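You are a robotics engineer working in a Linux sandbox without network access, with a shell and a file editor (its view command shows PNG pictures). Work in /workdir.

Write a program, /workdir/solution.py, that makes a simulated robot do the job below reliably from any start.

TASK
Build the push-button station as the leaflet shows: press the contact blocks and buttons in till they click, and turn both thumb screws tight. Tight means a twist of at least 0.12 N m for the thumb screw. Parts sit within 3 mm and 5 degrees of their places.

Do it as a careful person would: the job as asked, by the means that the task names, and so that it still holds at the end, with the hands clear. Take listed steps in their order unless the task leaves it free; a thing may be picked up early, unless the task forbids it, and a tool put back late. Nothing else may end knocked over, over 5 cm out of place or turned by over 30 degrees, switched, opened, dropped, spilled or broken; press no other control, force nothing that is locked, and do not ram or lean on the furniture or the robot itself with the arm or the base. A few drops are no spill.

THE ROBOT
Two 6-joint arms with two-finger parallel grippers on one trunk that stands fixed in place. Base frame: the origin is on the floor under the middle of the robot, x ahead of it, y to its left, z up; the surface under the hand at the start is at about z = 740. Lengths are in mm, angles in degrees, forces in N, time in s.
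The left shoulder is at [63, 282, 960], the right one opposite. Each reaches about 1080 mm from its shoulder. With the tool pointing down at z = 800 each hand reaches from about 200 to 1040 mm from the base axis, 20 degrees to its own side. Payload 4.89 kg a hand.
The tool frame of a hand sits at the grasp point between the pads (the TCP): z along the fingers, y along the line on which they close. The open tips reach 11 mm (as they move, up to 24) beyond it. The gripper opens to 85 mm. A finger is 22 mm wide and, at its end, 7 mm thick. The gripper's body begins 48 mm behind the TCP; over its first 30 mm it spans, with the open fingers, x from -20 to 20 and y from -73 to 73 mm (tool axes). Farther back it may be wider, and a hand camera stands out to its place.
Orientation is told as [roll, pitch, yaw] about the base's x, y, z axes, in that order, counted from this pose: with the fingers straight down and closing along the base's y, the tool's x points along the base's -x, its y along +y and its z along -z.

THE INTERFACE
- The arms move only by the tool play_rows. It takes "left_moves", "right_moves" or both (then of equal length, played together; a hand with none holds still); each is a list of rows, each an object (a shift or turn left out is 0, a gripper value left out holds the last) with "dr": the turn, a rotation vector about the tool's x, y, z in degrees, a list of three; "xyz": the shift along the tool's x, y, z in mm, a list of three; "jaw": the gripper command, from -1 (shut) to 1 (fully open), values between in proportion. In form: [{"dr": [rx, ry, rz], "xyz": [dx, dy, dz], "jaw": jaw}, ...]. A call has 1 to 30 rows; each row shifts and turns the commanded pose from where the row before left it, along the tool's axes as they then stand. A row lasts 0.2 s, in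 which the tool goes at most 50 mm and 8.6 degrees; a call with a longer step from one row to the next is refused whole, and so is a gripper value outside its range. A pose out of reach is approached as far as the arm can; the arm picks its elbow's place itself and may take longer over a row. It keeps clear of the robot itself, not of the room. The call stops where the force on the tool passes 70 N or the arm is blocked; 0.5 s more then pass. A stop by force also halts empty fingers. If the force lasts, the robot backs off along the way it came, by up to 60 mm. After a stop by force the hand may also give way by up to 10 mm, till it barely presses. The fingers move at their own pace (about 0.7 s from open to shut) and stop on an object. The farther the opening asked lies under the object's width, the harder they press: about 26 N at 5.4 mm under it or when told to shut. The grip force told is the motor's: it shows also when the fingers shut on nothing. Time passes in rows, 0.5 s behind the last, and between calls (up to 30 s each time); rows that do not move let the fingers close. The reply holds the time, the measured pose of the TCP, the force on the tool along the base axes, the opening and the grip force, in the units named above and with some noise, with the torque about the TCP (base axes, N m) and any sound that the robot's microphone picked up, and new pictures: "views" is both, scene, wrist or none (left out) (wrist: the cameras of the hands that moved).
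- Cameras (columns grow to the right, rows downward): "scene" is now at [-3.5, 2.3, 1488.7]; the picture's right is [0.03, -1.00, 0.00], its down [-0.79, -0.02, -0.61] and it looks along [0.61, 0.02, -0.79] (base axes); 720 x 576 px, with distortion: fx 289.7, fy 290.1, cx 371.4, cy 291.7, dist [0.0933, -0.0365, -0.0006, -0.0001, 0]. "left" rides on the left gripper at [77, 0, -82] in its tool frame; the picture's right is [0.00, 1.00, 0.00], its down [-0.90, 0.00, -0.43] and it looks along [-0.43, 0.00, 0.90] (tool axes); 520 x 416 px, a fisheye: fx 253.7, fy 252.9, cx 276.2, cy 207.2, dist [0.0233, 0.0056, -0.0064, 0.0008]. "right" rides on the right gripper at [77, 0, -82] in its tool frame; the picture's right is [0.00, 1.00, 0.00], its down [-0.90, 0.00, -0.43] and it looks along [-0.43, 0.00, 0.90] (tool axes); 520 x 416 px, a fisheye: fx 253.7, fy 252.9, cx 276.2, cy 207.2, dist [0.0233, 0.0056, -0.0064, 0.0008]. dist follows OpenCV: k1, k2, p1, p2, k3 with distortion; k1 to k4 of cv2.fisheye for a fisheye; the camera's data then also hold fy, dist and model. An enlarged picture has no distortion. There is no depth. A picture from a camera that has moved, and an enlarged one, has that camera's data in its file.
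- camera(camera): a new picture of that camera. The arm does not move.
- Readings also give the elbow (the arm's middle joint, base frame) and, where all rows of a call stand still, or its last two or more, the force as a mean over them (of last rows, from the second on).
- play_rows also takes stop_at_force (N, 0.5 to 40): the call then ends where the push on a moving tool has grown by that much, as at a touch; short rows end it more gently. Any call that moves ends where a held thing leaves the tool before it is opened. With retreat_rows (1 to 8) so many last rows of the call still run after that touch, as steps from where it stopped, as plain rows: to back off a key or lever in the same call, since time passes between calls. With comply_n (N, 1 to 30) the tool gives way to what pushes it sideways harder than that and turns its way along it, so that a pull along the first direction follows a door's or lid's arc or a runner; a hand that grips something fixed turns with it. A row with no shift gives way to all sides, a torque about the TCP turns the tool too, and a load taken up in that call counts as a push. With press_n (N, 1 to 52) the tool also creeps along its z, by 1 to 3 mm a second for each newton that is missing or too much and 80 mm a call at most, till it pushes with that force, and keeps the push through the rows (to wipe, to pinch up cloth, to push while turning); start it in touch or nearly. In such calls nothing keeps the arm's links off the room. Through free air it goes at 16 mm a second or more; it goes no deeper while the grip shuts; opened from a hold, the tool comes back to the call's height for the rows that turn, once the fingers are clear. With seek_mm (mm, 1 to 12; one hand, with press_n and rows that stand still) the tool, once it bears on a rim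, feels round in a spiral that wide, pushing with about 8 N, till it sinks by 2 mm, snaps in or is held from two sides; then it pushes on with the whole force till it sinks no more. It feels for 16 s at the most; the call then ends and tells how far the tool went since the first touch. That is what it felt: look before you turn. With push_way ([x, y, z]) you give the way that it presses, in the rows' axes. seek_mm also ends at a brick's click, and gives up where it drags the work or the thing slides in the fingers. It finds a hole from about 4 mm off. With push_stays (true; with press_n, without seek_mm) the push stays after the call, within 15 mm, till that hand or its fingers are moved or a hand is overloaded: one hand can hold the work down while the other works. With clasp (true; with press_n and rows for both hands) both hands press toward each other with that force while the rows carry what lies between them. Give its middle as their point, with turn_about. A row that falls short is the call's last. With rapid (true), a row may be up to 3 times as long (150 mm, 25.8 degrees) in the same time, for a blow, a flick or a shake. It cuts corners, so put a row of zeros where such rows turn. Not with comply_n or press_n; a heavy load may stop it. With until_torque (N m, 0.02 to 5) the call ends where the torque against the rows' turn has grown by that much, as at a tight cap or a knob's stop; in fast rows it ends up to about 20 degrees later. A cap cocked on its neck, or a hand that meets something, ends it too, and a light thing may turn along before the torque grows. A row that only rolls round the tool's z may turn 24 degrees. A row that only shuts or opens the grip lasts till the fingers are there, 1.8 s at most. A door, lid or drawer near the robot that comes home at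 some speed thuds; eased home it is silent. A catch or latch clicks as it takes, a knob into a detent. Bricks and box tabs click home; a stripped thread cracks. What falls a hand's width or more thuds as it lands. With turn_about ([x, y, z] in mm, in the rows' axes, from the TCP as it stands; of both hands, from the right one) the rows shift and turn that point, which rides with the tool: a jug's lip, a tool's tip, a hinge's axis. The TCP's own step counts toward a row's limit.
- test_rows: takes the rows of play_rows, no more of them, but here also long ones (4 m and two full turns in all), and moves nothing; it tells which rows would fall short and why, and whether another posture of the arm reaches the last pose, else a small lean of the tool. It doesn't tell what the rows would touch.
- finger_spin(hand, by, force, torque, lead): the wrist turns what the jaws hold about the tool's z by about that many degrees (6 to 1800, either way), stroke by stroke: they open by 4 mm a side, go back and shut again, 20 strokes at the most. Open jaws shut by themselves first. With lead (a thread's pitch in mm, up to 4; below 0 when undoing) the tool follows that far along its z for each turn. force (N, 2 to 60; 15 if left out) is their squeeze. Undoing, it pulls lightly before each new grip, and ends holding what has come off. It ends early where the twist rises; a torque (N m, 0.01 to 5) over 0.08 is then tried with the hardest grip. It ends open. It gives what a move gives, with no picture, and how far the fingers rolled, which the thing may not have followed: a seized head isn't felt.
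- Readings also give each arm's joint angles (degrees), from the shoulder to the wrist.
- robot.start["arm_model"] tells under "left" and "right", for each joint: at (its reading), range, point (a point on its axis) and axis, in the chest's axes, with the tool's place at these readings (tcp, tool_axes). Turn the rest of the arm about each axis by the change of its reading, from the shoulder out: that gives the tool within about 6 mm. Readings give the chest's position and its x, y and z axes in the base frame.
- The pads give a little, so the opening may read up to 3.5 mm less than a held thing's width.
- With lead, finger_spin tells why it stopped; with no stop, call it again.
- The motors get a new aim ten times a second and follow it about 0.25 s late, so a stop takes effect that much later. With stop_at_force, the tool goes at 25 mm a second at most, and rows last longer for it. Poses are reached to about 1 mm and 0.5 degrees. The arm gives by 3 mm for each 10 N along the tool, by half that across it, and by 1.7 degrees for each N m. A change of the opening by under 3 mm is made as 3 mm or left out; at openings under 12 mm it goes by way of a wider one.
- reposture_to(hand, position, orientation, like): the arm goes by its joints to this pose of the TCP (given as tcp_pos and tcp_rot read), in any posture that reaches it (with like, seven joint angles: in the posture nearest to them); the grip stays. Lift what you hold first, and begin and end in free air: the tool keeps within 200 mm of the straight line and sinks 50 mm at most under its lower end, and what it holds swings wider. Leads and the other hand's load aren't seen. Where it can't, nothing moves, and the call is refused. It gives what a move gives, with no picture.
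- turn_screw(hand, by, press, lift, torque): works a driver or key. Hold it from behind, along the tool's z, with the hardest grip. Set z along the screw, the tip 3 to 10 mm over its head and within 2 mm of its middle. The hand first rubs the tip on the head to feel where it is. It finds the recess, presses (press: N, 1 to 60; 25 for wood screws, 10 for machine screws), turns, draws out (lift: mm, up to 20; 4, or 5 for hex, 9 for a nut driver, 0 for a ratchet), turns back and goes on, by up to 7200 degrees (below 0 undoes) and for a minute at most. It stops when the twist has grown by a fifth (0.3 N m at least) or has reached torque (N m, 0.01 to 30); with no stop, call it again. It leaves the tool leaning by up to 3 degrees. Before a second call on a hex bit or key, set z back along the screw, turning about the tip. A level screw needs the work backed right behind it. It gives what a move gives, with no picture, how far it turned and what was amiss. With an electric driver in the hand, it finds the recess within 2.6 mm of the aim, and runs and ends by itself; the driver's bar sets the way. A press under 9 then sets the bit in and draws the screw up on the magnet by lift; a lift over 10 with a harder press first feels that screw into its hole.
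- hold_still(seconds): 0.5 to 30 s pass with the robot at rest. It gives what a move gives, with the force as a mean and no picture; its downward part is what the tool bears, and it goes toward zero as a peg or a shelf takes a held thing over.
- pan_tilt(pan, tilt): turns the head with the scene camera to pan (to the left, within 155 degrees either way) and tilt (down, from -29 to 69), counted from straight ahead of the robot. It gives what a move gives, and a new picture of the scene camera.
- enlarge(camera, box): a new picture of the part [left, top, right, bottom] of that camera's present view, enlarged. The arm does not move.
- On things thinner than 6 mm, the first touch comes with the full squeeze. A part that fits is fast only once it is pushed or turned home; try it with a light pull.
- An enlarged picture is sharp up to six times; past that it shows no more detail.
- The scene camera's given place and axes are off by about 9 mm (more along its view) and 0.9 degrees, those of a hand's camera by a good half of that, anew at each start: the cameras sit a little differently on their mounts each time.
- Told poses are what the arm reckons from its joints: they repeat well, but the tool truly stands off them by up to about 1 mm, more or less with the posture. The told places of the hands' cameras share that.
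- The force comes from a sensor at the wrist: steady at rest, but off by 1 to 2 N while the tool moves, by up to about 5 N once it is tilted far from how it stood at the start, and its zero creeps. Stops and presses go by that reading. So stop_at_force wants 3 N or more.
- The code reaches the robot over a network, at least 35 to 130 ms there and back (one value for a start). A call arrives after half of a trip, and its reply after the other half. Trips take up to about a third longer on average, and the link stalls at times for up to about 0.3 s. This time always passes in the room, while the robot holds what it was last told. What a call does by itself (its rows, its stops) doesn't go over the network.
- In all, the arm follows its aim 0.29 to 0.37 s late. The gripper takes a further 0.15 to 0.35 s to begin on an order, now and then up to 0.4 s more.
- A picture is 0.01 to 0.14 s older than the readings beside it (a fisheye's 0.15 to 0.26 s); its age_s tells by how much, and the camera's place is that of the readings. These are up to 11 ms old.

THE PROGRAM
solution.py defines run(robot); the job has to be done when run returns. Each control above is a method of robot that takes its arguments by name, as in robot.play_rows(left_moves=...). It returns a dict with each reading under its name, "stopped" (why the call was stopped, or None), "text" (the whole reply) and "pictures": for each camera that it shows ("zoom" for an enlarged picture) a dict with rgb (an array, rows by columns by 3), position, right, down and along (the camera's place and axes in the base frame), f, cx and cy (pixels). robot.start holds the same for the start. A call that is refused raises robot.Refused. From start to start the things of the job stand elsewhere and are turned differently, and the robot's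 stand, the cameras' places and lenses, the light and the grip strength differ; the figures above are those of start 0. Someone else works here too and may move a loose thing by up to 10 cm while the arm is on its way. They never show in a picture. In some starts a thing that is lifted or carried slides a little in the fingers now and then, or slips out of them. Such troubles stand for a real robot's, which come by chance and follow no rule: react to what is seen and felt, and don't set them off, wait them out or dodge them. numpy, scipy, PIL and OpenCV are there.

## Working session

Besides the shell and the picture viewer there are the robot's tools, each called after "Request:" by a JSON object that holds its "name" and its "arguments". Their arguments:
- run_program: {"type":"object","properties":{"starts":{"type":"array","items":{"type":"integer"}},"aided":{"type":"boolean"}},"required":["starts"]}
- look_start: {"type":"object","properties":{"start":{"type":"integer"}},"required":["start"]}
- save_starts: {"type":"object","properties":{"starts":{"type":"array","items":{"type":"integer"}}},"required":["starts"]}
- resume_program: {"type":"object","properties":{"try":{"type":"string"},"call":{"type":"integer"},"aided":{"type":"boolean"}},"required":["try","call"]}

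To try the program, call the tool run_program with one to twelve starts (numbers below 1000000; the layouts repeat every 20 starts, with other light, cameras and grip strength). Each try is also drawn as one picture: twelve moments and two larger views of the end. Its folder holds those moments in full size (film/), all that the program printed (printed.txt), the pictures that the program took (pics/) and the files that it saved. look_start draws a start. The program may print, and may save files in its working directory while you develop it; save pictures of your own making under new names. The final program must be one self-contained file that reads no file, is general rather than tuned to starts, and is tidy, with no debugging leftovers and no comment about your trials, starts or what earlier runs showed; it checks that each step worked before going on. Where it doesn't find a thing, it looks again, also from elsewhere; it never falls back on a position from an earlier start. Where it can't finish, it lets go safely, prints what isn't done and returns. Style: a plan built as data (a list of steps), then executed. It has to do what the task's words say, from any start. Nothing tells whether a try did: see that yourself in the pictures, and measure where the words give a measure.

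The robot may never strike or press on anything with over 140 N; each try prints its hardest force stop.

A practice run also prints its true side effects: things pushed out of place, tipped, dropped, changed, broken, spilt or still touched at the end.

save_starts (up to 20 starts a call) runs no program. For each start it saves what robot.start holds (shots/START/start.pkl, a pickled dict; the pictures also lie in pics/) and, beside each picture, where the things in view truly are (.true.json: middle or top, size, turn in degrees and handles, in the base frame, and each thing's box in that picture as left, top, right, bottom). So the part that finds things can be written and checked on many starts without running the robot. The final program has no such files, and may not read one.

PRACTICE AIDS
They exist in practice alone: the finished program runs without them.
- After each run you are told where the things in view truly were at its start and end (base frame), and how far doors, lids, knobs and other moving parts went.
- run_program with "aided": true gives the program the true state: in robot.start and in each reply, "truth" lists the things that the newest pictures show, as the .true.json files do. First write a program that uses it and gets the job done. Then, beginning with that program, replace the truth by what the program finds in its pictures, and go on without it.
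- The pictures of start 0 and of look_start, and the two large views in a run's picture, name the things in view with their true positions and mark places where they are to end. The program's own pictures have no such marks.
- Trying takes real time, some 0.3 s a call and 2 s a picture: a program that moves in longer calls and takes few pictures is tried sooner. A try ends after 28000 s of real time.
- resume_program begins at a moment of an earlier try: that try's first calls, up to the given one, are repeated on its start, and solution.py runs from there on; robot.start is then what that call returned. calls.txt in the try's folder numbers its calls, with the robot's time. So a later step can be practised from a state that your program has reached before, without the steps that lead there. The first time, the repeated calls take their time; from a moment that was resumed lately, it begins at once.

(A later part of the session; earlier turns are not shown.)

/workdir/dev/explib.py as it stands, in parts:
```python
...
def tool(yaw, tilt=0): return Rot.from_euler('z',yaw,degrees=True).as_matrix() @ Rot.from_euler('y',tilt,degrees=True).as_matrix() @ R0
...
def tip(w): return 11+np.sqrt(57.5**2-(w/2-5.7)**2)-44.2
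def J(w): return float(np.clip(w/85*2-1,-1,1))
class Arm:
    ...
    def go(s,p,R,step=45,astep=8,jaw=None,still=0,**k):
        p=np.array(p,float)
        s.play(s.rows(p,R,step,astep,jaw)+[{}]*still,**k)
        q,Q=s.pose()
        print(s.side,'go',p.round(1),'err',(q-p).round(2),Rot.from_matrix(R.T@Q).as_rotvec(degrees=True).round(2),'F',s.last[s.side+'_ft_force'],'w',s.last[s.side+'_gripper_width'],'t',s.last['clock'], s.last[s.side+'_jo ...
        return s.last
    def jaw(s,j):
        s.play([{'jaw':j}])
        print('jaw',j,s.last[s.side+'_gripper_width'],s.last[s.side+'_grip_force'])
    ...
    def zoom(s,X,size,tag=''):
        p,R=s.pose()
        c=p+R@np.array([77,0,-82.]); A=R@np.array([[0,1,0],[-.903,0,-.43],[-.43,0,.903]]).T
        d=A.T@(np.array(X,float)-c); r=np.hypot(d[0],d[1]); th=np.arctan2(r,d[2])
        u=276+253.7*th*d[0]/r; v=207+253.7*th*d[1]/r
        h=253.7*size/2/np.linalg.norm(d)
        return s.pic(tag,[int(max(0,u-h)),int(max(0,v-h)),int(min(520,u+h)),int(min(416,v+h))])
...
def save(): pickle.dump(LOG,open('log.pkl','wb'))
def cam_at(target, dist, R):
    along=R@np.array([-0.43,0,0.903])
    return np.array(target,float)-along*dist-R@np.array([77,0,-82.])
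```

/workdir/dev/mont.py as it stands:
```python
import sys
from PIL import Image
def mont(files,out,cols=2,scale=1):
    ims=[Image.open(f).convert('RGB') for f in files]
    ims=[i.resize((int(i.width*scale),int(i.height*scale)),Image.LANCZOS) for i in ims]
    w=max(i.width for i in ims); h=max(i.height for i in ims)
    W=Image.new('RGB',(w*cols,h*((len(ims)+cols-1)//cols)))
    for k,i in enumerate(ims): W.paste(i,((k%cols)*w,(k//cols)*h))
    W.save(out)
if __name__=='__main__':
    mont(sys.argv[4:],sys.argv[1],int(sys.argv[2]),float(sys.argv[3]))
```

View /workdir/pics/m.png

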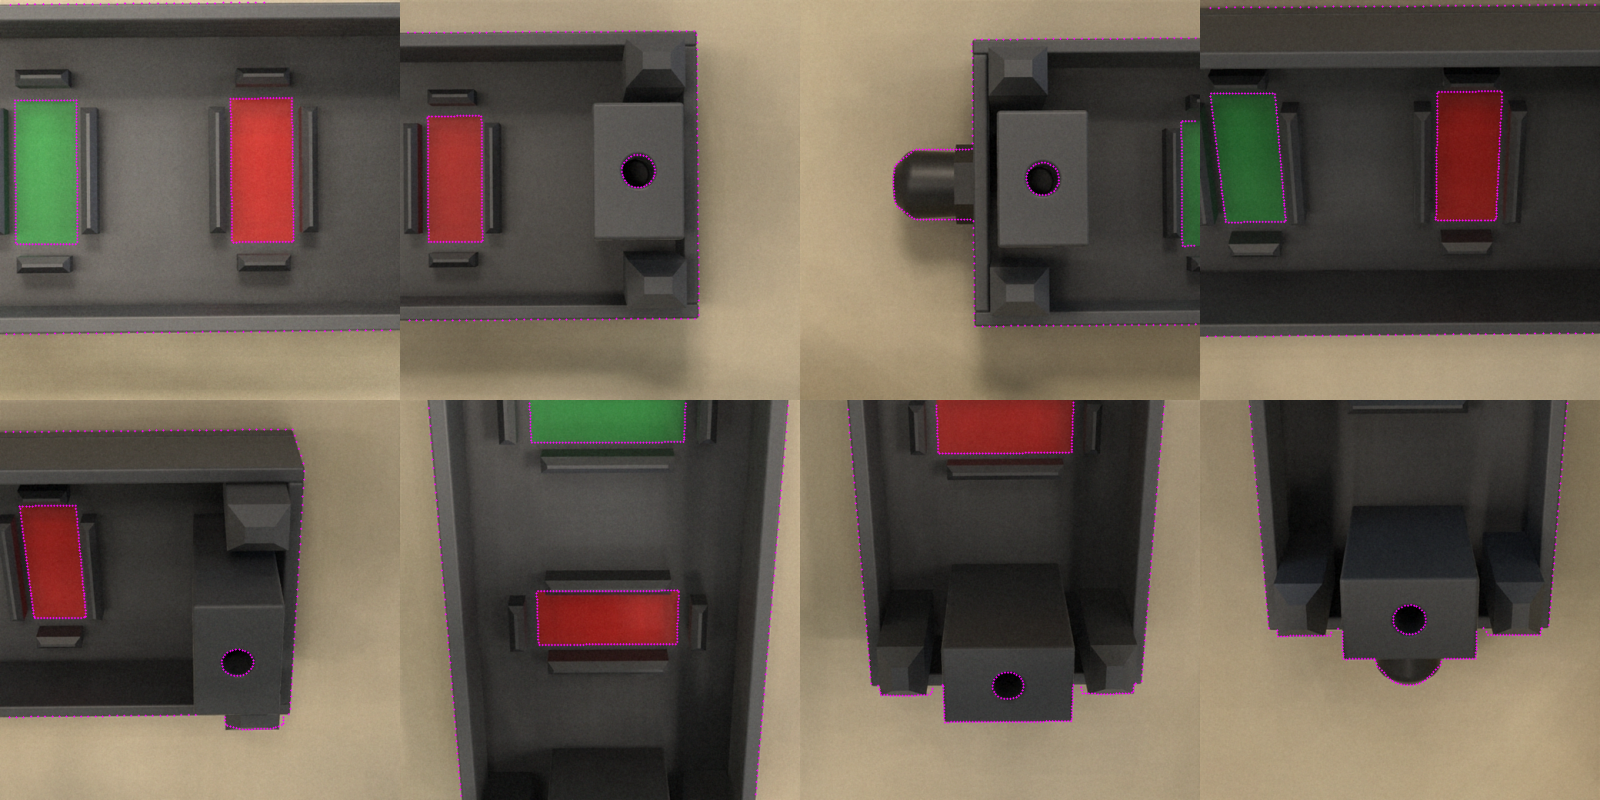

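View /workdir/pics/m2.png

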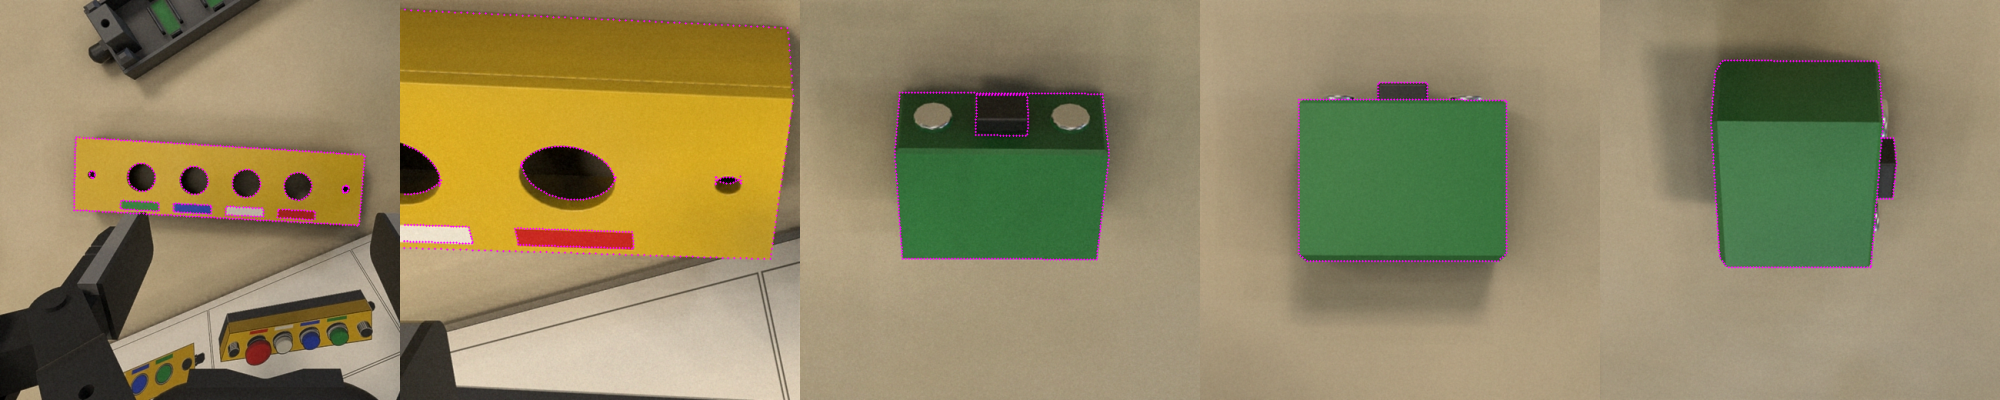

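```bash
cd /workdir; cat > dev/e1.py <<'EOF'
def run(robot):
    L=Arm(robot,'left'); Rr=Arm(robot,'right')
    def side(A,B,X,w,top,sg,tag):
        X=np.array(X,float)
        p=np.array([X[0],X[1],top-11+tip(w)])
        A.go(p+[0,0,70],tool(0),jaw=J(w+14)); A.go(p,tool(0),step=12,still=1); A.jaw(-1)
        A.zoom([X[0],X[1],top-18],70,tag+' grasp')
        A.go(p+[0,0,25],tool(0),step=10,stop_at_force=10); A.go(p+[0,0,70],tool(0))
        q=np.array([480,-sg*60.,900]); A.go(q,tool(90*sg),still=1); c=q-[0,0,tip(w)+4]
        A.zoom(c,70,tag+' held')
        R=tool(-90*sg,-50); B.go(cam_at(c,200,R),R,still=1); B.zoom(c,70,tag+' side')
        B.go([450,sg*400,1050],tool(0))
        A.go(p+[0,0,70],tool(0)); A.go(p+[0,0,.3],tool(0),step=12,stop_at_force=5); A.jaw(J(w+14)); A.go(p+[0,0,70],tool(0))
    L.go([450,400,1050],tool(0))
    side(Rr,L,[593,-217],25,773,1,'button')
    side(Rr,L,[450,-248],40,784,1,'mushroom')
    Rr.go([450,-400,1050],tool(0))
    side(L,Rr,[769,222],18,774,-1,'screw')
    save()
EOF
sed -i "s/^LOG=\[\]/LOG=[]\n_f=open('dbg.txt','w')\ndef print(*a): _f.write(' '.join(map(str,a))+'\\\\n'); _f.flush()/" dev/explib.py; cat dev/explib.py dev/e1.py > solution.py; head -12 solution.py
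```

```text
import numpy as np, pickle, json, cv2
from scipy.spatial.transform import Rotation as Rot
R0 = np.diag([-1., 1., -1.])
def rpy(r=0,p=0,y=0): return Rot.from_euler('xyz',[r,p,y],degrees=True).as_matrix() @ R0
def tool(yaw, tilt=0): return Rot.from_euler('z',yaw,degrees=True).as_matrix() @ Rot.from_euler('y',tilt,degrees=True).as_matrix() @ R0
LOG=[]
_f=open('dbg.txt','w')
def print(*a): _f.write(' '.join(map(str,a))+'\n'); _f.flush()
KNOWN=('clock','stopped','text','pictures','truth','chest','head','left_','right_','arm_model','left joints','right joints')
def extra(r): return {k:v for k,v in r.items() if not k.startswith(KNOWN)}
def tip(w): return 11+np.sqrt(57.5**2-(w/2-5.7)**2)-44.2
def J(w): return float(np.clip(w/85*2-1,-1,1))
```

Request:
{"name": "run_program", "arguments": {"starts": [0]}}

```text
start 0: the program ran to its end; ended at 88 s after 47 calls; force stops 0; side effects: none; picture: runs/008_start0/film.png
truly, at the start (base frame, mm): station base middle [569.0, 43.0, 762.0], turned 98.0 degrees; station lid middle [722.0, -23.0, 753.0], turned 63.0 degrees; contact block middle [398.0, 67.0, 747.0], turned 76.0 degrees; push button middle [483.0, 2.0, 756.0], turned 165.0 degrees; contact block middle [390.0, 140.0, 747.0], turned 94.0 degrees; push button middle [593.0, -217.0, 756.0], turned -136.0 degrees; contact block middle [532.0, 277.0, 747.0], turned -151.0 degrees; push button middle [699.0, -268.0, 756.0], turned 133.0 degrees; contact block middle [444.0, 257.0, 747.0], turned 6.0 degrees; mushroom button middle [450.0, -248.0, 762.0], turned -17.0 degrees; thumb screw middle [769.0, 222.0, 759.0], turned 100.0 degrees; thumb screw middle [777.0, 173.0, 759.0], turned 100.0 degrees; screw stand middle [773.0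, 198.0, 750.0], turned -80.0 degrees; stick box middle [440.0, -525.0, 754.0], turned -90.0 degrees
truly, at the end (base frame, mm): station base middle [569.0, 43.0, 762.0], turned 98.0 degrees; station lid middle [722.0, -23.0, 753.0], turned 63.0 degrees; contact block middle [398.0, 67.0, 747.0], turned 76.0 degrees; push button middle [483.0, 2.0, 756.0], turned 165.0 degrees; contact block middle [390.0, 140.0, 747.0], turned 94.0 degrees; push button middle [593.0, -216.0, 756.0], turned -135.0 degrees; contact block middle [532.0, 277.0, 747.0], turned -151.0 degrees; push button middle [699.0, -268.0, 756.0], turned 133.0 degrees; contact block middle [444.0, 257.0, 747.0], turned 6.0 degrees; mushroom button middle [451.0, -247.0, 762.0], turned -17.0 degrees; thumb screw middle [769.0, 222.0, 759.0], turned 104.0 degrees; thumb screw middle [777.0, 173.0, 759.0], turned 100.0 degrees; screw stand middle [773.0, 198.0, 750.0], turned -80.0 degrees; leaflet middle [914.0, -14.0, 873.0], turned -91.0 degrees; stick box middle [440.0, -525.0, 754.0], turned -90.0 degrees; wrist camera middle [553.0, -570.0, 758.0], turned -86.0 degrees
```

```bash
cd /workdir; d=$(ls -d runs/* | tail -1); grep -E "jaw|STOP" $d/dbg.txt; python3 dev/mont.py pics/m.png 3 0.9 $d/pics/*zoom.png
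```

```text
jaw -1 24.9 25.5
STOP stopped in row 6 (right hand): the force on the tool changed by as much as was asked; the commanded pose now lies on the row's line, as far along as the tool got
jaw -0.08235294117647063 38.7 0.0
jaw -1 39.2 26.5
jaw 0.2705882352941176 53.9 0.0
jaw -1 17.6 25.9
STOP stopped in row 6 (left hand): the force on the tool changed by as much as was asked; the commanded pose now lies on the row's line, as far along as the tool got
jaw -0.24705882352941178 32.3 0.0
```

View /workdir/pics/m.png

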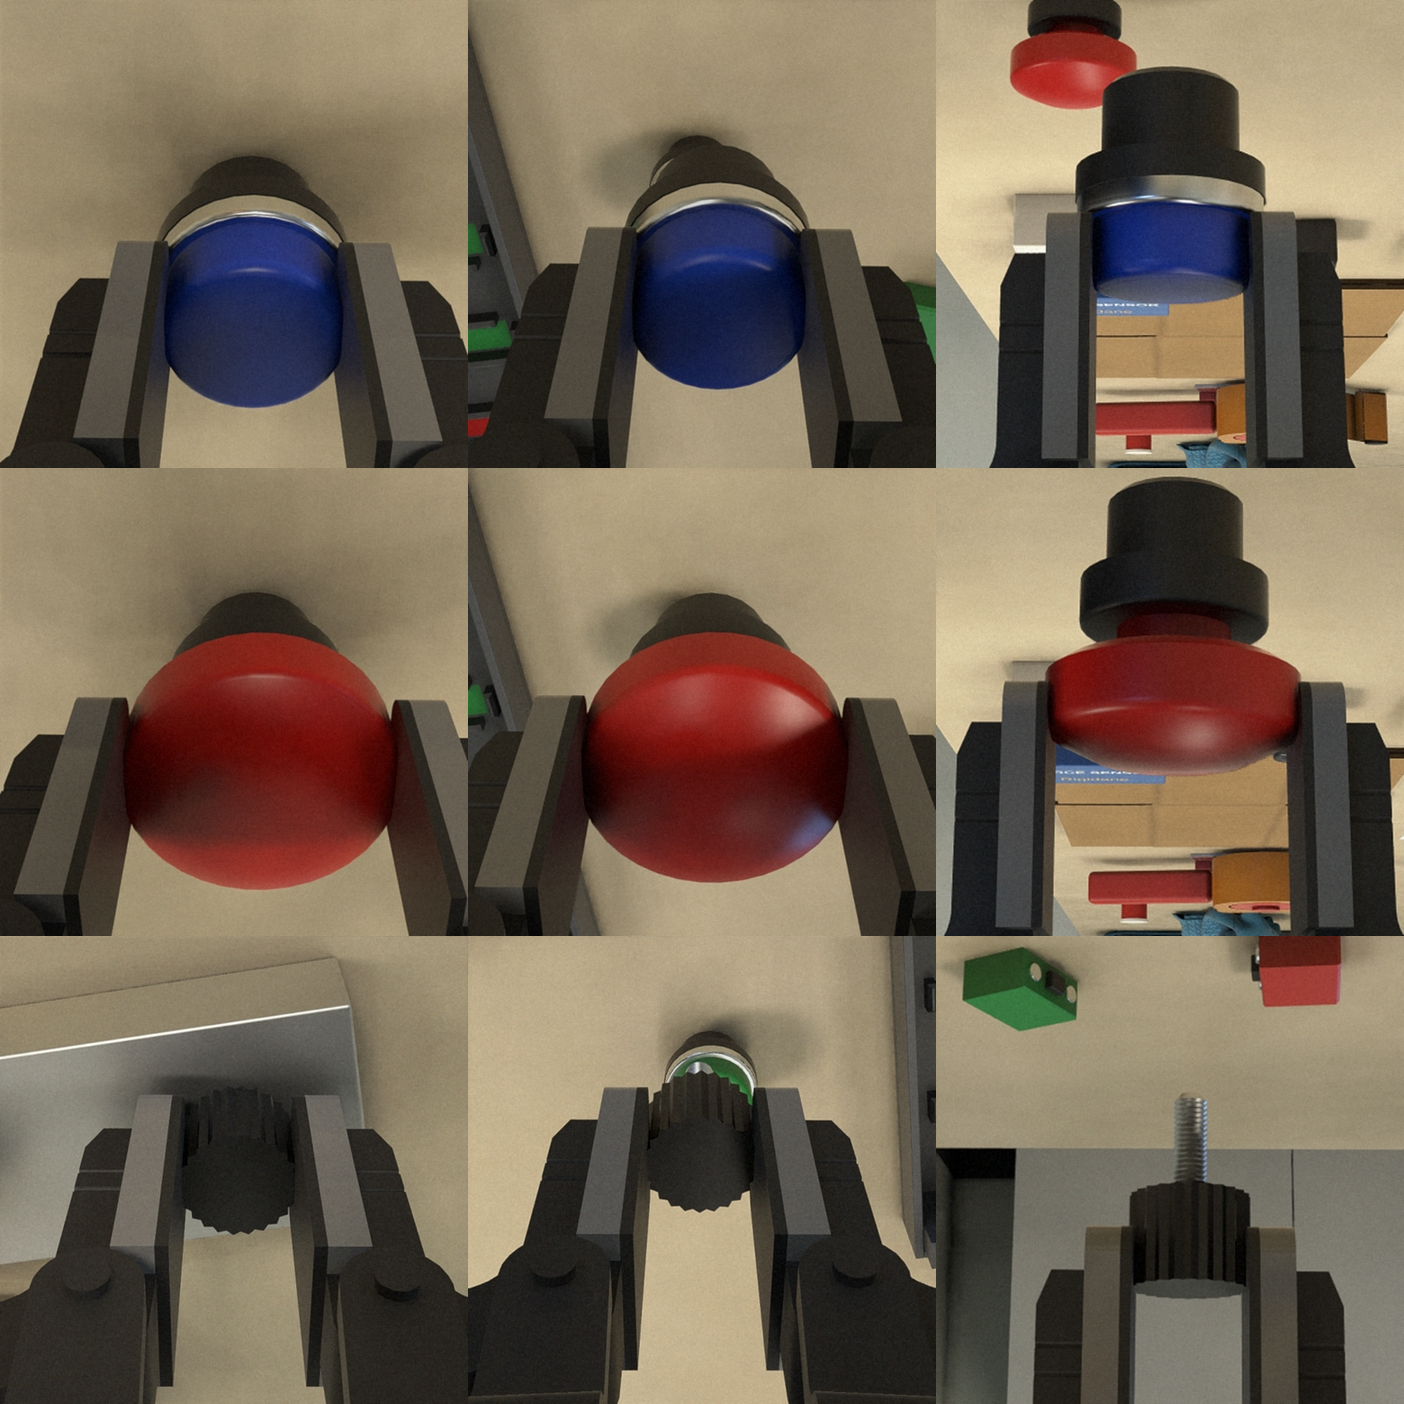

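```bash
cd /workdir && ls && wc -l dev/*.py && cat dev/p1_vision.py
```

```text
dev
pics
runs
shots
show_truth.py
solution.py
start0
   46 dev/bundle.py
   18 dev/devutil.py
   19 dev/e1.py
   64 dev/explib.py
    7 dev/measure1.py
   33 dev/measure2.py
   31 dev/measure3.py
   11 dev/mont.py
  329 dev/p1_vision.py
  558 total
"""Builds the push-button station: contact blocks, lid, thumb screws, buttons.

The scene camera finds the parts, a hand camera measures them by fitting their outlines, and every
part is lined up in a picture that shows it together with its place. Units: mm, degrees, N.
"""
import itertools
from collections import namedtuple

import cv2
import numpy as np
from scipy import ndimage
from scipy.optimize import least_squares
from scipy.spatial import ConvexHull, cKDTree
from scipy.spatial.transform import Rotation

# ---------------------------------------------------------------- geometry

TABLE = 740.0
X, Y, Z = np.eye(3)
FINGERS_DOWN = np.diag([-1.0, 1.0, -1.0])


def turn(vector):
    return Rotation.from_rotvec(np.array(vector, float), degrees=True).as_matrix()


def turn_of(matrix):
    return Rotation.from_matrix(matrix).as_rotvec(degrees=True)


def wrap(angle, period=360.0):
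    return (angle + period / 2) % period - period / 2


def bearing(vector):
    return float(np.degrees(np.arctan2(vector[1], vector[0])))


def length(vector):
    return float(np.linalg.norm(vector))


class Pose:
    """A place p and axes R (columns). pose @ other chains poses; pose(points) maps points."""

    def __init__(self, p=(0, 0, 0), R=None):
        self.p = np.array(p, float)
        self.R = np.eye(3) if R is None else np.array(R, float)

    def __call__(self, points):
        return np.asarray(points, float) @ self.R.T + self.p

    def __matmul__(self, other):
        return Pose(self(other.p), self.R @ other.R)

    def inverse(self):
        return Pose(-self.R.T @ self.p, self.R.T)

    def shifted(self, by):
        return Pose(self.p + by, self.R)

    @property
    def yaw(self):
        """Heading of the pose, read from its y axis, which stays level in all poses used here."""
        return float(wrap(bearing(self.R[:, 1]) - 90))


def level(x, y, z, yaw=0.0):
    return Pose((x, y, z), turn(Z * yaw))


def tool_axes(yaw, tilt=0.0):
    """Fingers down, then tilted about their closing line (above 0 lifts the camera) and turned."""
    return turn(Z * yaw) @ turn(Y * tilt) @ FINGERS_DOWN


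# ---------------------------------------------------------------- shapes

class Solid:
    """A convex piece of a shape. With a colour its outline is looked for; if it hides, it covers others."""

    def __init__(self, colour, points, hides=True, planes=None, bore=False):
        self.colour, self.points, self.bore = colour, np.array(points, float), bore
        self.flat = planes is None and np.linalg.matrix_rank(self.points - self.points[0], tol=1e-6) < 3
        self.hides = hides and not self.flat and not bore
        if planes is None and not self.flat:
            planes = np.unique(ConvexHull(self.points).equations.round(5), axis=0)
        self.planes = planes

    def at(self, pose):
        planes = None
        if not self.flat:
            normals = self.planes[:, :3] @ pose.R.T
            planes = np.column_stack([normals, self.planes[:, 3] - normals @ pose.p])
        return Solid(self.colour, pose(self.points), self.hides, planes, self.bore)

    def crossed(self, eye, points, grown, beyond):
        """Which of the sight lines from eye to the points (or on beyond them) pass through the solid."""
        start = self.planes[:, :3] @ eye + self.planes[:, 3] - grown
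        rate = (points - eye) @ self.planes[:, :3].T
        when = -start / np.where(np.abs(rate) < 1e-9, 1e-9, rate)
        enter = np.where(rate < 0, when, 0).max(axis=1)
        leave = np.where(rate >= 0, when, np.inf if beyond else 1).min(axis=1)
        return enter < (leave if beyond else np.minimum(leave, 1))


def box(xs, ys, zs):
    return list(itertools.product(xs, ys, zs))


def both(half, middle=0.0):
    return middle - half, middle + half


def drum(*rings, x=0.0, sides=36):
    """Corner points of an upright round body, given as rings of (diameter, height)."""
    angles = np.linspace(0, 2 * np.pi, sides, endpoint=False)
    return [(x + d / 2 * np.cos(a), d / 2 * np.sin(a), z) for d, z in rings for a in angles]


def placed(shape, pose):
    return [solid.at(pose) for solid in shape]


# ---------------------------------------------------------------- pictures

TABLE_TINT = np.array([1.0, 0.9, 0.72])
EDGE_MIX = {"green": (-1, 1, 0), "red": (1, -1, 0), "blue": (-1, 0, 1), "yellow": (0, 1, -1),
            "grey": (-1, 0, 0.8), "white": (-1, 0, 1), "black": (-0.4, -0.4, -0.2)}


def ramp(values, low, high):
    return np.clip((values - low) / (high - low), 0, 1).astype(np.float32)


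def sample(image, uv):
    uv = np.asarray(uv)
    return ndimage.map_coordinates(image, [uv[..., 1], uv[..., 0]], order=1, mode="nearest")


def table_tint(rgb):
    """The colour of the table top in a picture that shows much of it."""
    pixels = cv2.blur(rgb, (5, 5))[::3, ::3].reshape(-1, 3).astype(float) + 1
    ratios = pixels / pixels[:, :1]
    near = (np.abs(ratios - TABLE_TINT).max(axis=1) < 0.14) & (pixels[:, 1] > 0.4 * np.median(pixels[:, 1]))
    return np.median(ratios[near], axis=0) if near.mean() > 0.03 else TABLE_TINT


class View:
    """An enlarged picture (no distortion) with its camera's pose: x right, y down, z along."""

    def __init__(self, picture, camera, tint, hand=None):
        self.camera, self.hand = camera, hand
        self.f, self.centre = picture["f"], np.array([picture["cx"], picture["cy"]])
        self.rgb = (picture["rgb"] * (TABLE_TINT / tint)).astype(np.float32)
        self.size = np.array(self.rgb.shape[1::-1])
        soft = cv2.GaussianBlur(self.rgb, (0, 0), 1.2) / TABLE_TINT.astype(np.float32)
        r, g, b = np.log(soft + 4).transpose(2, 0, 1)
        plain = (np.abs(r - g) < 0.08) & (np.abs(b - g) < 0.1) & (g > np.percentile(g, 80) - 0.9)
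        self.light = float(np.exp(np.median(g[plain]) if plain.mean() > 0.02 else np.percentile(g, 85)))
        shade = g - np.log(self.light)
        self.maps = {"green": ramp(g - np.maximum(r, b - 0.15), 0.22, 0.42),
                     "red": ramp(r - g, 0.45, 0.75),
                     "blue": ramp(b - np.maximum(r, g), 0.45, 0.7),
                     "yellow": ramp(np.minimum(r, g) - b, 0.3, 0.6) * (1 - ramp(g - r, 0.15, 0.35))}
        neutral = 1 - np.max(list(self.maps.values()), axis=0)
        self.maps["black"] = neutral * ramp(-shade, 0.6, 1.0)
        self.maps["grey"] = np.maximum(neutral * ramp(b - r, 0.07, 0.19), self.maps["black"])
        self.maps["white"] = self.maps["grey"] * ramp(shade, -0.7, -0.4)
        self.maps["table"] = neutral - self.maps["grey"]
        self.edges = {}

    def edge_image(self, colour):
        if colour not in self.edges:
            mixed = self.rgb @ np.array(EDGE_MIX[colour], np.float32) / self.light
            self.edges[colour] = cv2.GaussianBlur(mixed, (0, 0), 1.0)
        return self.edges[colour]

    def project(self, points, camera=None):
        camera = camera or self.camera
        local = (np.asarray(points, float) - camera.p) @ camera.R
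        return self.centre + self.f * local[..., :2] / np.maximum(local[..., 2:], 1.0)

    def on_level(self, uv, z):
        offset = (np.asarray(uv, float) - self.centre) / self.f
        rays = np.concatenate([offset, np.ones_like(offset[..., :1])], axis=-1) @ self.camera.R.T
        return self.camera.p + rays * (z - self.camera.p[2]) / np.minimum(rays[..., 2:], -0.05)

    def scale(self, point):
        """Pixels to the mm at that point."""
        return self.f / max(float((point - self.camera.p) @ self.camera.R[:, 2]), 1.0)

    def shows(self, uv, margin=0):
        return ((uv >= margin) & (uv <= self.size - 1 - margin)).all(axis=-1)


Outline = namedtuple("Outline", "points normals colours pieces")


def rim(view, solid, spacing):
    """Points along a solid's outline in the picture, with the outward direction at each."""
    if solid.bore:
        lower, upper = np.split(solid.points, 2)
        outward = upper - upper.mean(axis=0)
        corners = np.where((np.sum(outward * (view.camera.p - upper), axis=1) > 0)[:, None], upper, lower)
    else:
        order = cv2.convexHull(view.project(solid.points).astype(np.float32), returnPoints=False).ravel()
        corners = solid.points[order]
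    uv = view.project(corners)
    sides = np.roll(uv, -1, axis=0) - uv
    spans = np.linalg.norm(sides, axis=1) + 1e-9
    ends = np.cumsum(spans)
    count = int(np.clip(ends[-1] / spacing, 12, 400))
    along = (np.arange(count) + 0.5) * ends[-1] / count
    k = np.searchsorted(ends, along)
    share = 1 - (ends[k] - along) / spans[k]
    points = corners[k] + (np.roll(corners, -1, axis=0) - corners)[k] * share[:, None]
    normals = sides[k][:, ::-1] * [1, -1] / spans[k][:, None]
    normals *= np.sign(np.sum(normals * (view.project(points) - uv.mean(axis=0))))
    return points, normals


def outline(view, shape, covers=(), spacing=6.0):
    """The visible stretches of a placed shape's outlines."""
    eye, found = view.camera.p, []
    for index, solid in enumerate(shape):
        if solid.colour is None:
            continue
        points, normals = rim(view, solid, spacing)
        seen = view.shows(view.project(points), 3)
        for other in shape:
            if other is solid or other.flat or other.bore or not seen.any():
                continue
            if other.colour == solid.colour and not (solid.flat or solid.bore):
                seen &= ~other.crossed(eye, points, 0.1, True)
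            elif other.hides:
                seen &= ~other.crossed(eye, points, -0.15, False)
        for other in covers:
            if other.hides and seen.any():
                seen &= ~other.crossed(eye, points, 0.0, False)
        found.append((points[seen], normals[seen], np.full(seen.sum(), solid.colour), np.full(seen.sum(), index)))
    return Outline(*(np.concatenate(column) for column in zip(*found)))


def find_edges(view, line, reach):
    """For each outline point the nearby place where its colour ends, and how clear that edge is."""
    uv = view.project(line.points)
    steps = np.arange(-int(reach) - 2, int(reach) + 3)
    across = line.normals[:, ::-1] * [1, -1]
    probes = (uv[:, None, None] + line.normals[:, None, None] * steps[None, :, None, None]
              + across[:, None, None] * np.array([-2.0, 0.0, 2.0])[None, None, :, None])
    profile = np.zeros(probes.shape[:2])
    for colour in set(line.colours):
        chosen = line.colours == colour
        profile[chosen] = sample(view.edge_image(colour), probes[chosen]).mean(axis=2)
    drop = profile[:, :-2] - profile[:, 2:]
    steps = steps[1:-1]
    peak = (drop[:, 1:-1] >= drop[:, :-2]) & (drop[:, 1:-1] >= drop[:, 2:])
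    merit = np.where(peak, drop[:, 1:-1], 0) * np.exp(-0.5 * (steps[1:-1] / reach) ** 2)
    best, rows = merit.argmax(axis=1) + 1, np.arange(len(uv))
    left, top, right = drop[rows, best - 1], drop[rows, best], drop[rows, best + 1]
    shift = steps[best] + np.clip(0.5 * (right - left) / np.maximum(2 * top - left - right, 1e-6), -0.5, 0.5)
    return uv + line.normals * shift[:, None], ramp(top, 0.006, 0.03) * (merit.max(axis=1, initial=0) > 0)


def nudged(pose, change, axes):
    """The pose after a shift (first three) and a turn about its own origin (last three) along these axes."""
    return Pose(pose.p + axes @ change[:3], turn(axes @ change[3:]) @ pose.R)


ON_TABLE = (10, 10, 0, 0, 0, 20)
ON_LEVEL = (10, 10, 1, 0, 0, 20)


def fit(view, shape, pose, free=ON_TABLE, axes=np.eye(3), covers=(), reach=3.0):
    """Moves a shape till its outline lies on the picture's edges.

    free tells how far it is expected to shift along and turn about the axes (0: not at all).
    Returns the pose and the share of the outline that lies on an edge.
    """
    free = np.array(free, float)
    loose, change, share = free > 0, np.zeros(6), 0.0
    scale = view.scale(pose.p)
    for span in np.maximum(np.array([1, 1, 0.6, 0.35, 0.2, 0.1]) * reach * scale, 3):
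        now = nudged(pose, change, axes)
        line = outline(view, placed(shape, now), covers)
        if len(line.points) < 10:
            return pose, 0.0
        edges, clear = find_edges(view, line, span)
        local = now.inverse()(line.points)

        def misses(trial):
            return np.sum((view.project(nudged(pose, trial, axes)(local)) - edges) * line.normals, axis=1)

        for _ in range(4):
            miss = misses(change)
            slopes = np.column_stack([(misses(change + 0.01 * unit) - miss) / 0.01 for unit in np.eye(6)[loose]])
            weight = clear / (1 + (miss / max(0.25 * span, 0.7)) ** 2) ** 2 * 0.25
            normal = slopes.T @ (slopes * weight[:, None]) + np.diag(free[loose] ** -2)
            change[loose] -= np.linalg.solve(normal, slopes.T @ (weight * miss) + change[loose] / free[loose] ** 2)
        share = float(np.mean(clear * (np.abs(misses(change)) < max(1.3, 0.25 * scale))))
    return nudged(pose, change, axes), share


def contrast(view, line, shifts, depth):
    """How much of its colour lies just inside each outline point and not just outside, for each shift."""
    uv = view.project(line.points[None] + np.asarray(shifts)[:, None])
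    result = np.zeros(uv.shape[:2], np.float32)
    for colour in set(line.colours):
        chosen = line.colours == colour
        for sign in (-1, 1):
            at = np.clip(np.rint(uv[:, chosen] + sign * depth * line.normals[chosen]), 0, view.size - 1).astype(int)
            result[:, chosen] -= sign * view.maps[colour][at[..., 1], at[..., 0]]
    return result


def search(view, shape, poses, radius, covers=(), step=1.5):
    """The best match among these poses, each shifted over the table by up to radius: (score, pose)."""
    ticks = np.arange(-int(radius / step), int(radius / step) + 1) * step
    shifts = np.array([(x, y, 0) for x in ticks for y in ticks if np.hypot(x, y) <= radius])
    best = (-1.0, poses[0])
    for pose in poses:
        scale = view.scale(pose.p)
        line = outline(view, placed(shape, pose), covers, spacing=2.5 * scale)
        if len(line.points) >= 10:
            scores = np.mean([contrast(view, line, shifts, max(k * step * scale, k)).mean(axis=1) for k in (1, 2)], axis=0)
            if scores.max() > best[0]:
                best = (float(scores.max()), pose.shifted(shifts[scores.argmax()]))
    return best
```

```bash
cd /workdir && cat dev/explib.py && cat dev/e1.py && cat dev/devutil.py && cat dev/bundle.py
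```

```text
import numpy as np, pickle, json, cv2
from scipy.spatial.transform import Rotation as Rot
R0 = np.diag([-1., 1., -1.])
def rpy(r=0,p=0,y=0): return Rot.from_euler('xyz',[r,p,y],degrees=True).as_matrix() @ R0
def tool(yaw, tilt=0): return Rot.from_euler('z',yaw,degrees=True).as_matrix() @ Rot.from_euler('y',tilt,degrees=True).as_matrix() @ R0
LOG=[]
_f=open('dbg.txt','w')
def print(*a): _f.write(' '.join(map(str,a))+'\n'); _f.flush()
KNOWN=('clock','stopped','text','pictures','truth','chest','head','left_','right_','arm_model','left joints','right joints')
def extra(r): return {k:v for k,v in r.items() if not k.startswith(KNOWN)}
def tip(w): return 11+np.sqrt(57.5**2-(w/2-5.7)**2)-44.2
def J(w): return float(np.clip(w/85*2-1,-1,1))
class Arm:
    def __init__(s, robot, side):
        s.r=robot; s.side=side; s.last=robot.start; s.cmd=s.pose(); s.view=None
    def pose(s):
        return np.array(s.last[s.side+'_tcp_pos'],float), rpy(*s.last[s.side+'_tcp_rot'])
    def rows(s, p, R, step=45, astep=8, jaw=None):
        p0,Ra=s.cmd
        rv=Rot.from_matrix(Ra.T@R).as_rotvec(degrees=True)
        n=int(max(1,np.ceil(np.linalg.norm(p-p0)/step),np.ceil(np.linalg.norm(rv)/astep)))
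        out=[]; Rc=Ra
        for i in range(n):
            out.append({'xyz':(Rc.T@((p-p0)/n)).tolist(),'dr':(rv/n).tolist()})
            if jaw is not None: out[-1]['jaw']=jaw
            Rc=Rc@Rot.from_rotvec(rv/n,degrees=True).as_matrix()
        return out
    def play(s, rows, **k):
        for i in range(0,len(rows),30):
            s.last=s.r.play_rows(**{s.side+'_moves':rows[i:i+30]},**k)
            p,R=s.cmd
            for r in rows[i:i+30]:
                p=p+R@np.array(r.get('xyz',[0,0,0.])); R=R@Rot.from_rotvec(r.get('dr',[0,0,0.]),degrees=True).as_matrix()
            s.cmd=(p,R)
            if s.last['stopped']: print('STOP',s.last['stopped']); s.cmd=s.pose(); break
        return s.last
    def go(s,p,R,step=45,astep=8,jaw=None,still=0,**k):
        p=np.array(p,float)
        s.play(s.rows(p,R,step,astep,jaw)+[{}]*still,**k)
        q,Q=s.pose()
        print(s.side,'go',p.round(1),'err',(q-p).round(2),Rot.from_matrix(R.T@Q).as_rotvec(degrees=True).round(2),'F',s.last[s.side+'_ft_force'],'w',s.last[s.side+'_gripper_width'],'t',s.last['clock'], s.last[s.side+'_joint angles'], extra(s.last))
        return s.last
    def jaw(s,j):
        s.play([{'jaw':j}])
        print('jaw',j,s.last[s.side+'_gripper_width'],s.last[s.side+'_grip_force'])
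    def pic(s,tag='',box=None):
        r = s.r.camera(camera=s.side) if box is None else s.r.enlarge(camera=s.side,box=box)
        p=r['pictures'][s.side if box is None else 'zoom']
        if box is None: s.view=p
        LOG.append(dict(tag=tag,side=s.side,pic=p,pose=s.pose(),truth=r.get('truth'),w=s.last[s.side+'_gripper_width']))
        return p
    def zoom(s,X,size,tag=''):
        p,R=s.pose()
        c=p+R@np.array([77,0,-82.]); A=R@np.array([[0,1,0],[-.903,0,-.43],[-.43,0,.903]]).T
        d=A.T@(np.array(X,float)-c); r=np.hypot(d[0],d[1]); th=np.arctan2(r,d[2])
        u=276+253.7*th*d[0]/r; v=207+253.7*th*d[1]/r
        h=253.7*size/2/np.linalg.norm(d)
        return s.pic(tag,[int(max(0,u-h)),int(max(0,v-h)),int(min(520,u+h)),int(min(416,v+h))])
def truth(robot,name):
    return [t for t in robot.start['truth'] if t['name']==name]
def save(): pickle.dump(LOG,open('log.pkl','wb'))
def cam_at(target, dist, R):
    along=R@np.array([-0.43,0,0.903])
    return np.array(target,float)-along*dist-R@np.array([77,0,-82.])
def run(robot):
    L=Arm(robot,'left'); Rr=Arm(robot,'right')
    def side(A,B,X,w,top,sg,tag):
        X=np.array(X,float)
        p=np.array([X[0],X[1],top-11+tip(w)])
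        A.go(p+[0,0,70],tool(0),jaw=J(w+14)); A.go(p,tool(0),step=12,still=1); A.jaw(-1)
        A.zoom([X[0],X[1],top-18],70,tag+' grasp')
        A.go(p+[0,0,25],tool(0),step=10,stop_at_force=10); A.go(p+[0,0,70],tool(0))
        q=np.array([480,-sg*60.,900]); A.go(q,tool(90*sg),still=1); c=q-[0,0,tip(w)+4]
        A.zoom(c,70,tag+' held')
        R=tool(-90*sg,-50); B.go(cam_at(c,200,R),R,still=1); B.zoom(c,70,tag+' side')
        B.go([450,sg*400,1050],tool(0))
        A.go(p+[0,0,70],tool(0)); A.go(p+[0,0,.3],tool(0),step=12,stop_at_force=5); A.jaw(J(w+14)); A.go(p+[0,0,70],tool(0))
    L.go([450,400,1050],tool(0))
    side(Rr,L,[593,-217],25,773,1,'button')
    side(Rr,L,[450,-248],40,784,1,'mushroom')
    Rr.go([450,-400,1050],tool(0))
    side(L,Rr,[769,222],18,774,-1,'screw')
    save()
import sys, pickle, numpy as np, cv2
sys.path.insert(0,'/workdir/dev')
from PIL import Image
from p1_vision import *
def campose(p):
    A=np.column_stack([p['right'],p['down'],p['along']]); U,_,V=np.linalg.svd(A)
    return Pose(p['position'],U@V)
def draw(view, shapes, covers=(), size=None):
    im=np.clip(view.rgb*170/view.light,0,255).astype(np.uint8).copy()
    for sh in shapes:
        l=outline(view,sh,covers,spacing=4)
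        for u,v in view.project(l.points): cv2.circle(im,(int(round(u)),int(round(v))),1,(255,0,255),-1)
    return im if size is None else cv2.resize(im,(size,int(size*im.shape[0]/im.shape[1])),interpolation=cv2.INTER_AREA)
def sheet(ims,cols,out='/workdir/pics/m.png'):
    h=max(i.shape[0] for i in ims); w=max(i.shape[1] for i in ims)
    W=np.zeros((h*((len(ims)+cols-1)//cols),w*cols,3),np.uint8)
    for k,i in enumerate(ims): W[k//cols*h:k//cols*h+i.shape[0],k%cols*w:k%cols*w+i.shape[1]]=i
    Image.fromarray(W).save(out)
from devutil import *
import p1_vision as pv
def rim_w(view, solid, spacing):
    """like rim but gives barycentric weights"""
    pts,nrm=pv.rim(view,solid,spacing)
    return pts,nrm
def bundle(views, cams, build, P0, free, spans, verbose=True, prior=None, pick=None):
    """build(P)-> placed shape (same topology); cams(P,k)->camera Pose"""
    P=dict(P0)
    for span_mm in spans:
        shape=build(P); obs=[]
        for k,v in enumerate(views):
            v.camera=cams(P,k)
            l=outline(v,shape,getattr(v,'covers',()))
            if len(l.points)<5: continue
            sc=v.scale(l.points.mean(0))
            e,c=find_edges(v,l,max(3,span_mm*sc))
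            # express every sample as a mix of two corner points
            W=[]
            for p,i in zip(l.points,l.pieces):
                Q=shape[i].points
                a=np.argsort(np.linalg.norm(Q-p,axis=1))[:12]
                best=None
                d=Q[a]-p; n=np.linalg.norm(d,axis=1)+1e-9; cs=(d/n[:,None])@(d/n[:,None]).T
                i1,i2=np.unravel_index(cs.argmin(),cs.shape)
                W.append((i,a[i1],a[i2],n[i1]/(n[i1]+n[i2])))
            obs.append((k,l,e,c,W,sc))
        offs=np.cumsum([0]+[len(s.points) for s in shape])
        idx=[(np.array([offs[w[0]]+w[1] for w in W]),np.array([offs[w[0]]+w[2] for w in W]),np.array([w[3] for w in W])) for _,_,_,_,W,_ in obs]
        def res(x,split=False):
            Q=dict(P); Q.update(zip(free,x))
            allp=np.vstack([s.points for s in build(Q)]); out=[]
            for (k,l,e,c,W,sc),(a,b,t) in zip(obs,idx):
                pts=allp[a]*(1-t[:,None])+allp[b]*t[:,None]
                out.append(np.sum((views[k].project(pts,cams(Q,k))-e)*l.normals,1)/sc*np.sqrt(c))
            if split: return out
            out.append(np.array([(Q[n]-P0[n])*(prior or {}).get(n,0.02) for n in free]))
            return np.concatenate(out)
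        r=least_squares(res,[P[n] for n in free],loss='cauchy',f_scale=max(0.08,span_mm*0.2),diff_step=None,max_nfev=8,x_scale=1.0)
        P.update(zip(free,r.x))
        if verbose: print(span_mm,'med',[round(float(np.median(np.abs(o))),2) for o in res(r.x,True)])
    for k,v in enumerate(views): v.camera=cams(P,k)
    return P
MOUNT=Pose((77,0,-82),np.array([[0,1,0],[-.9028,0,-.43],[-.43,0,.9028]]).T)
U,_,Vt=np.linalg.svd(MOUNT.R); MOUNT.R=U@Vt
def corr(P,pre='c'): return Pose([P[pre+'x'],P[pre+'y'],P[pre+'z']],turn([P[pre+'a'],P[pre+'b'],P[pre+'c']]))
```

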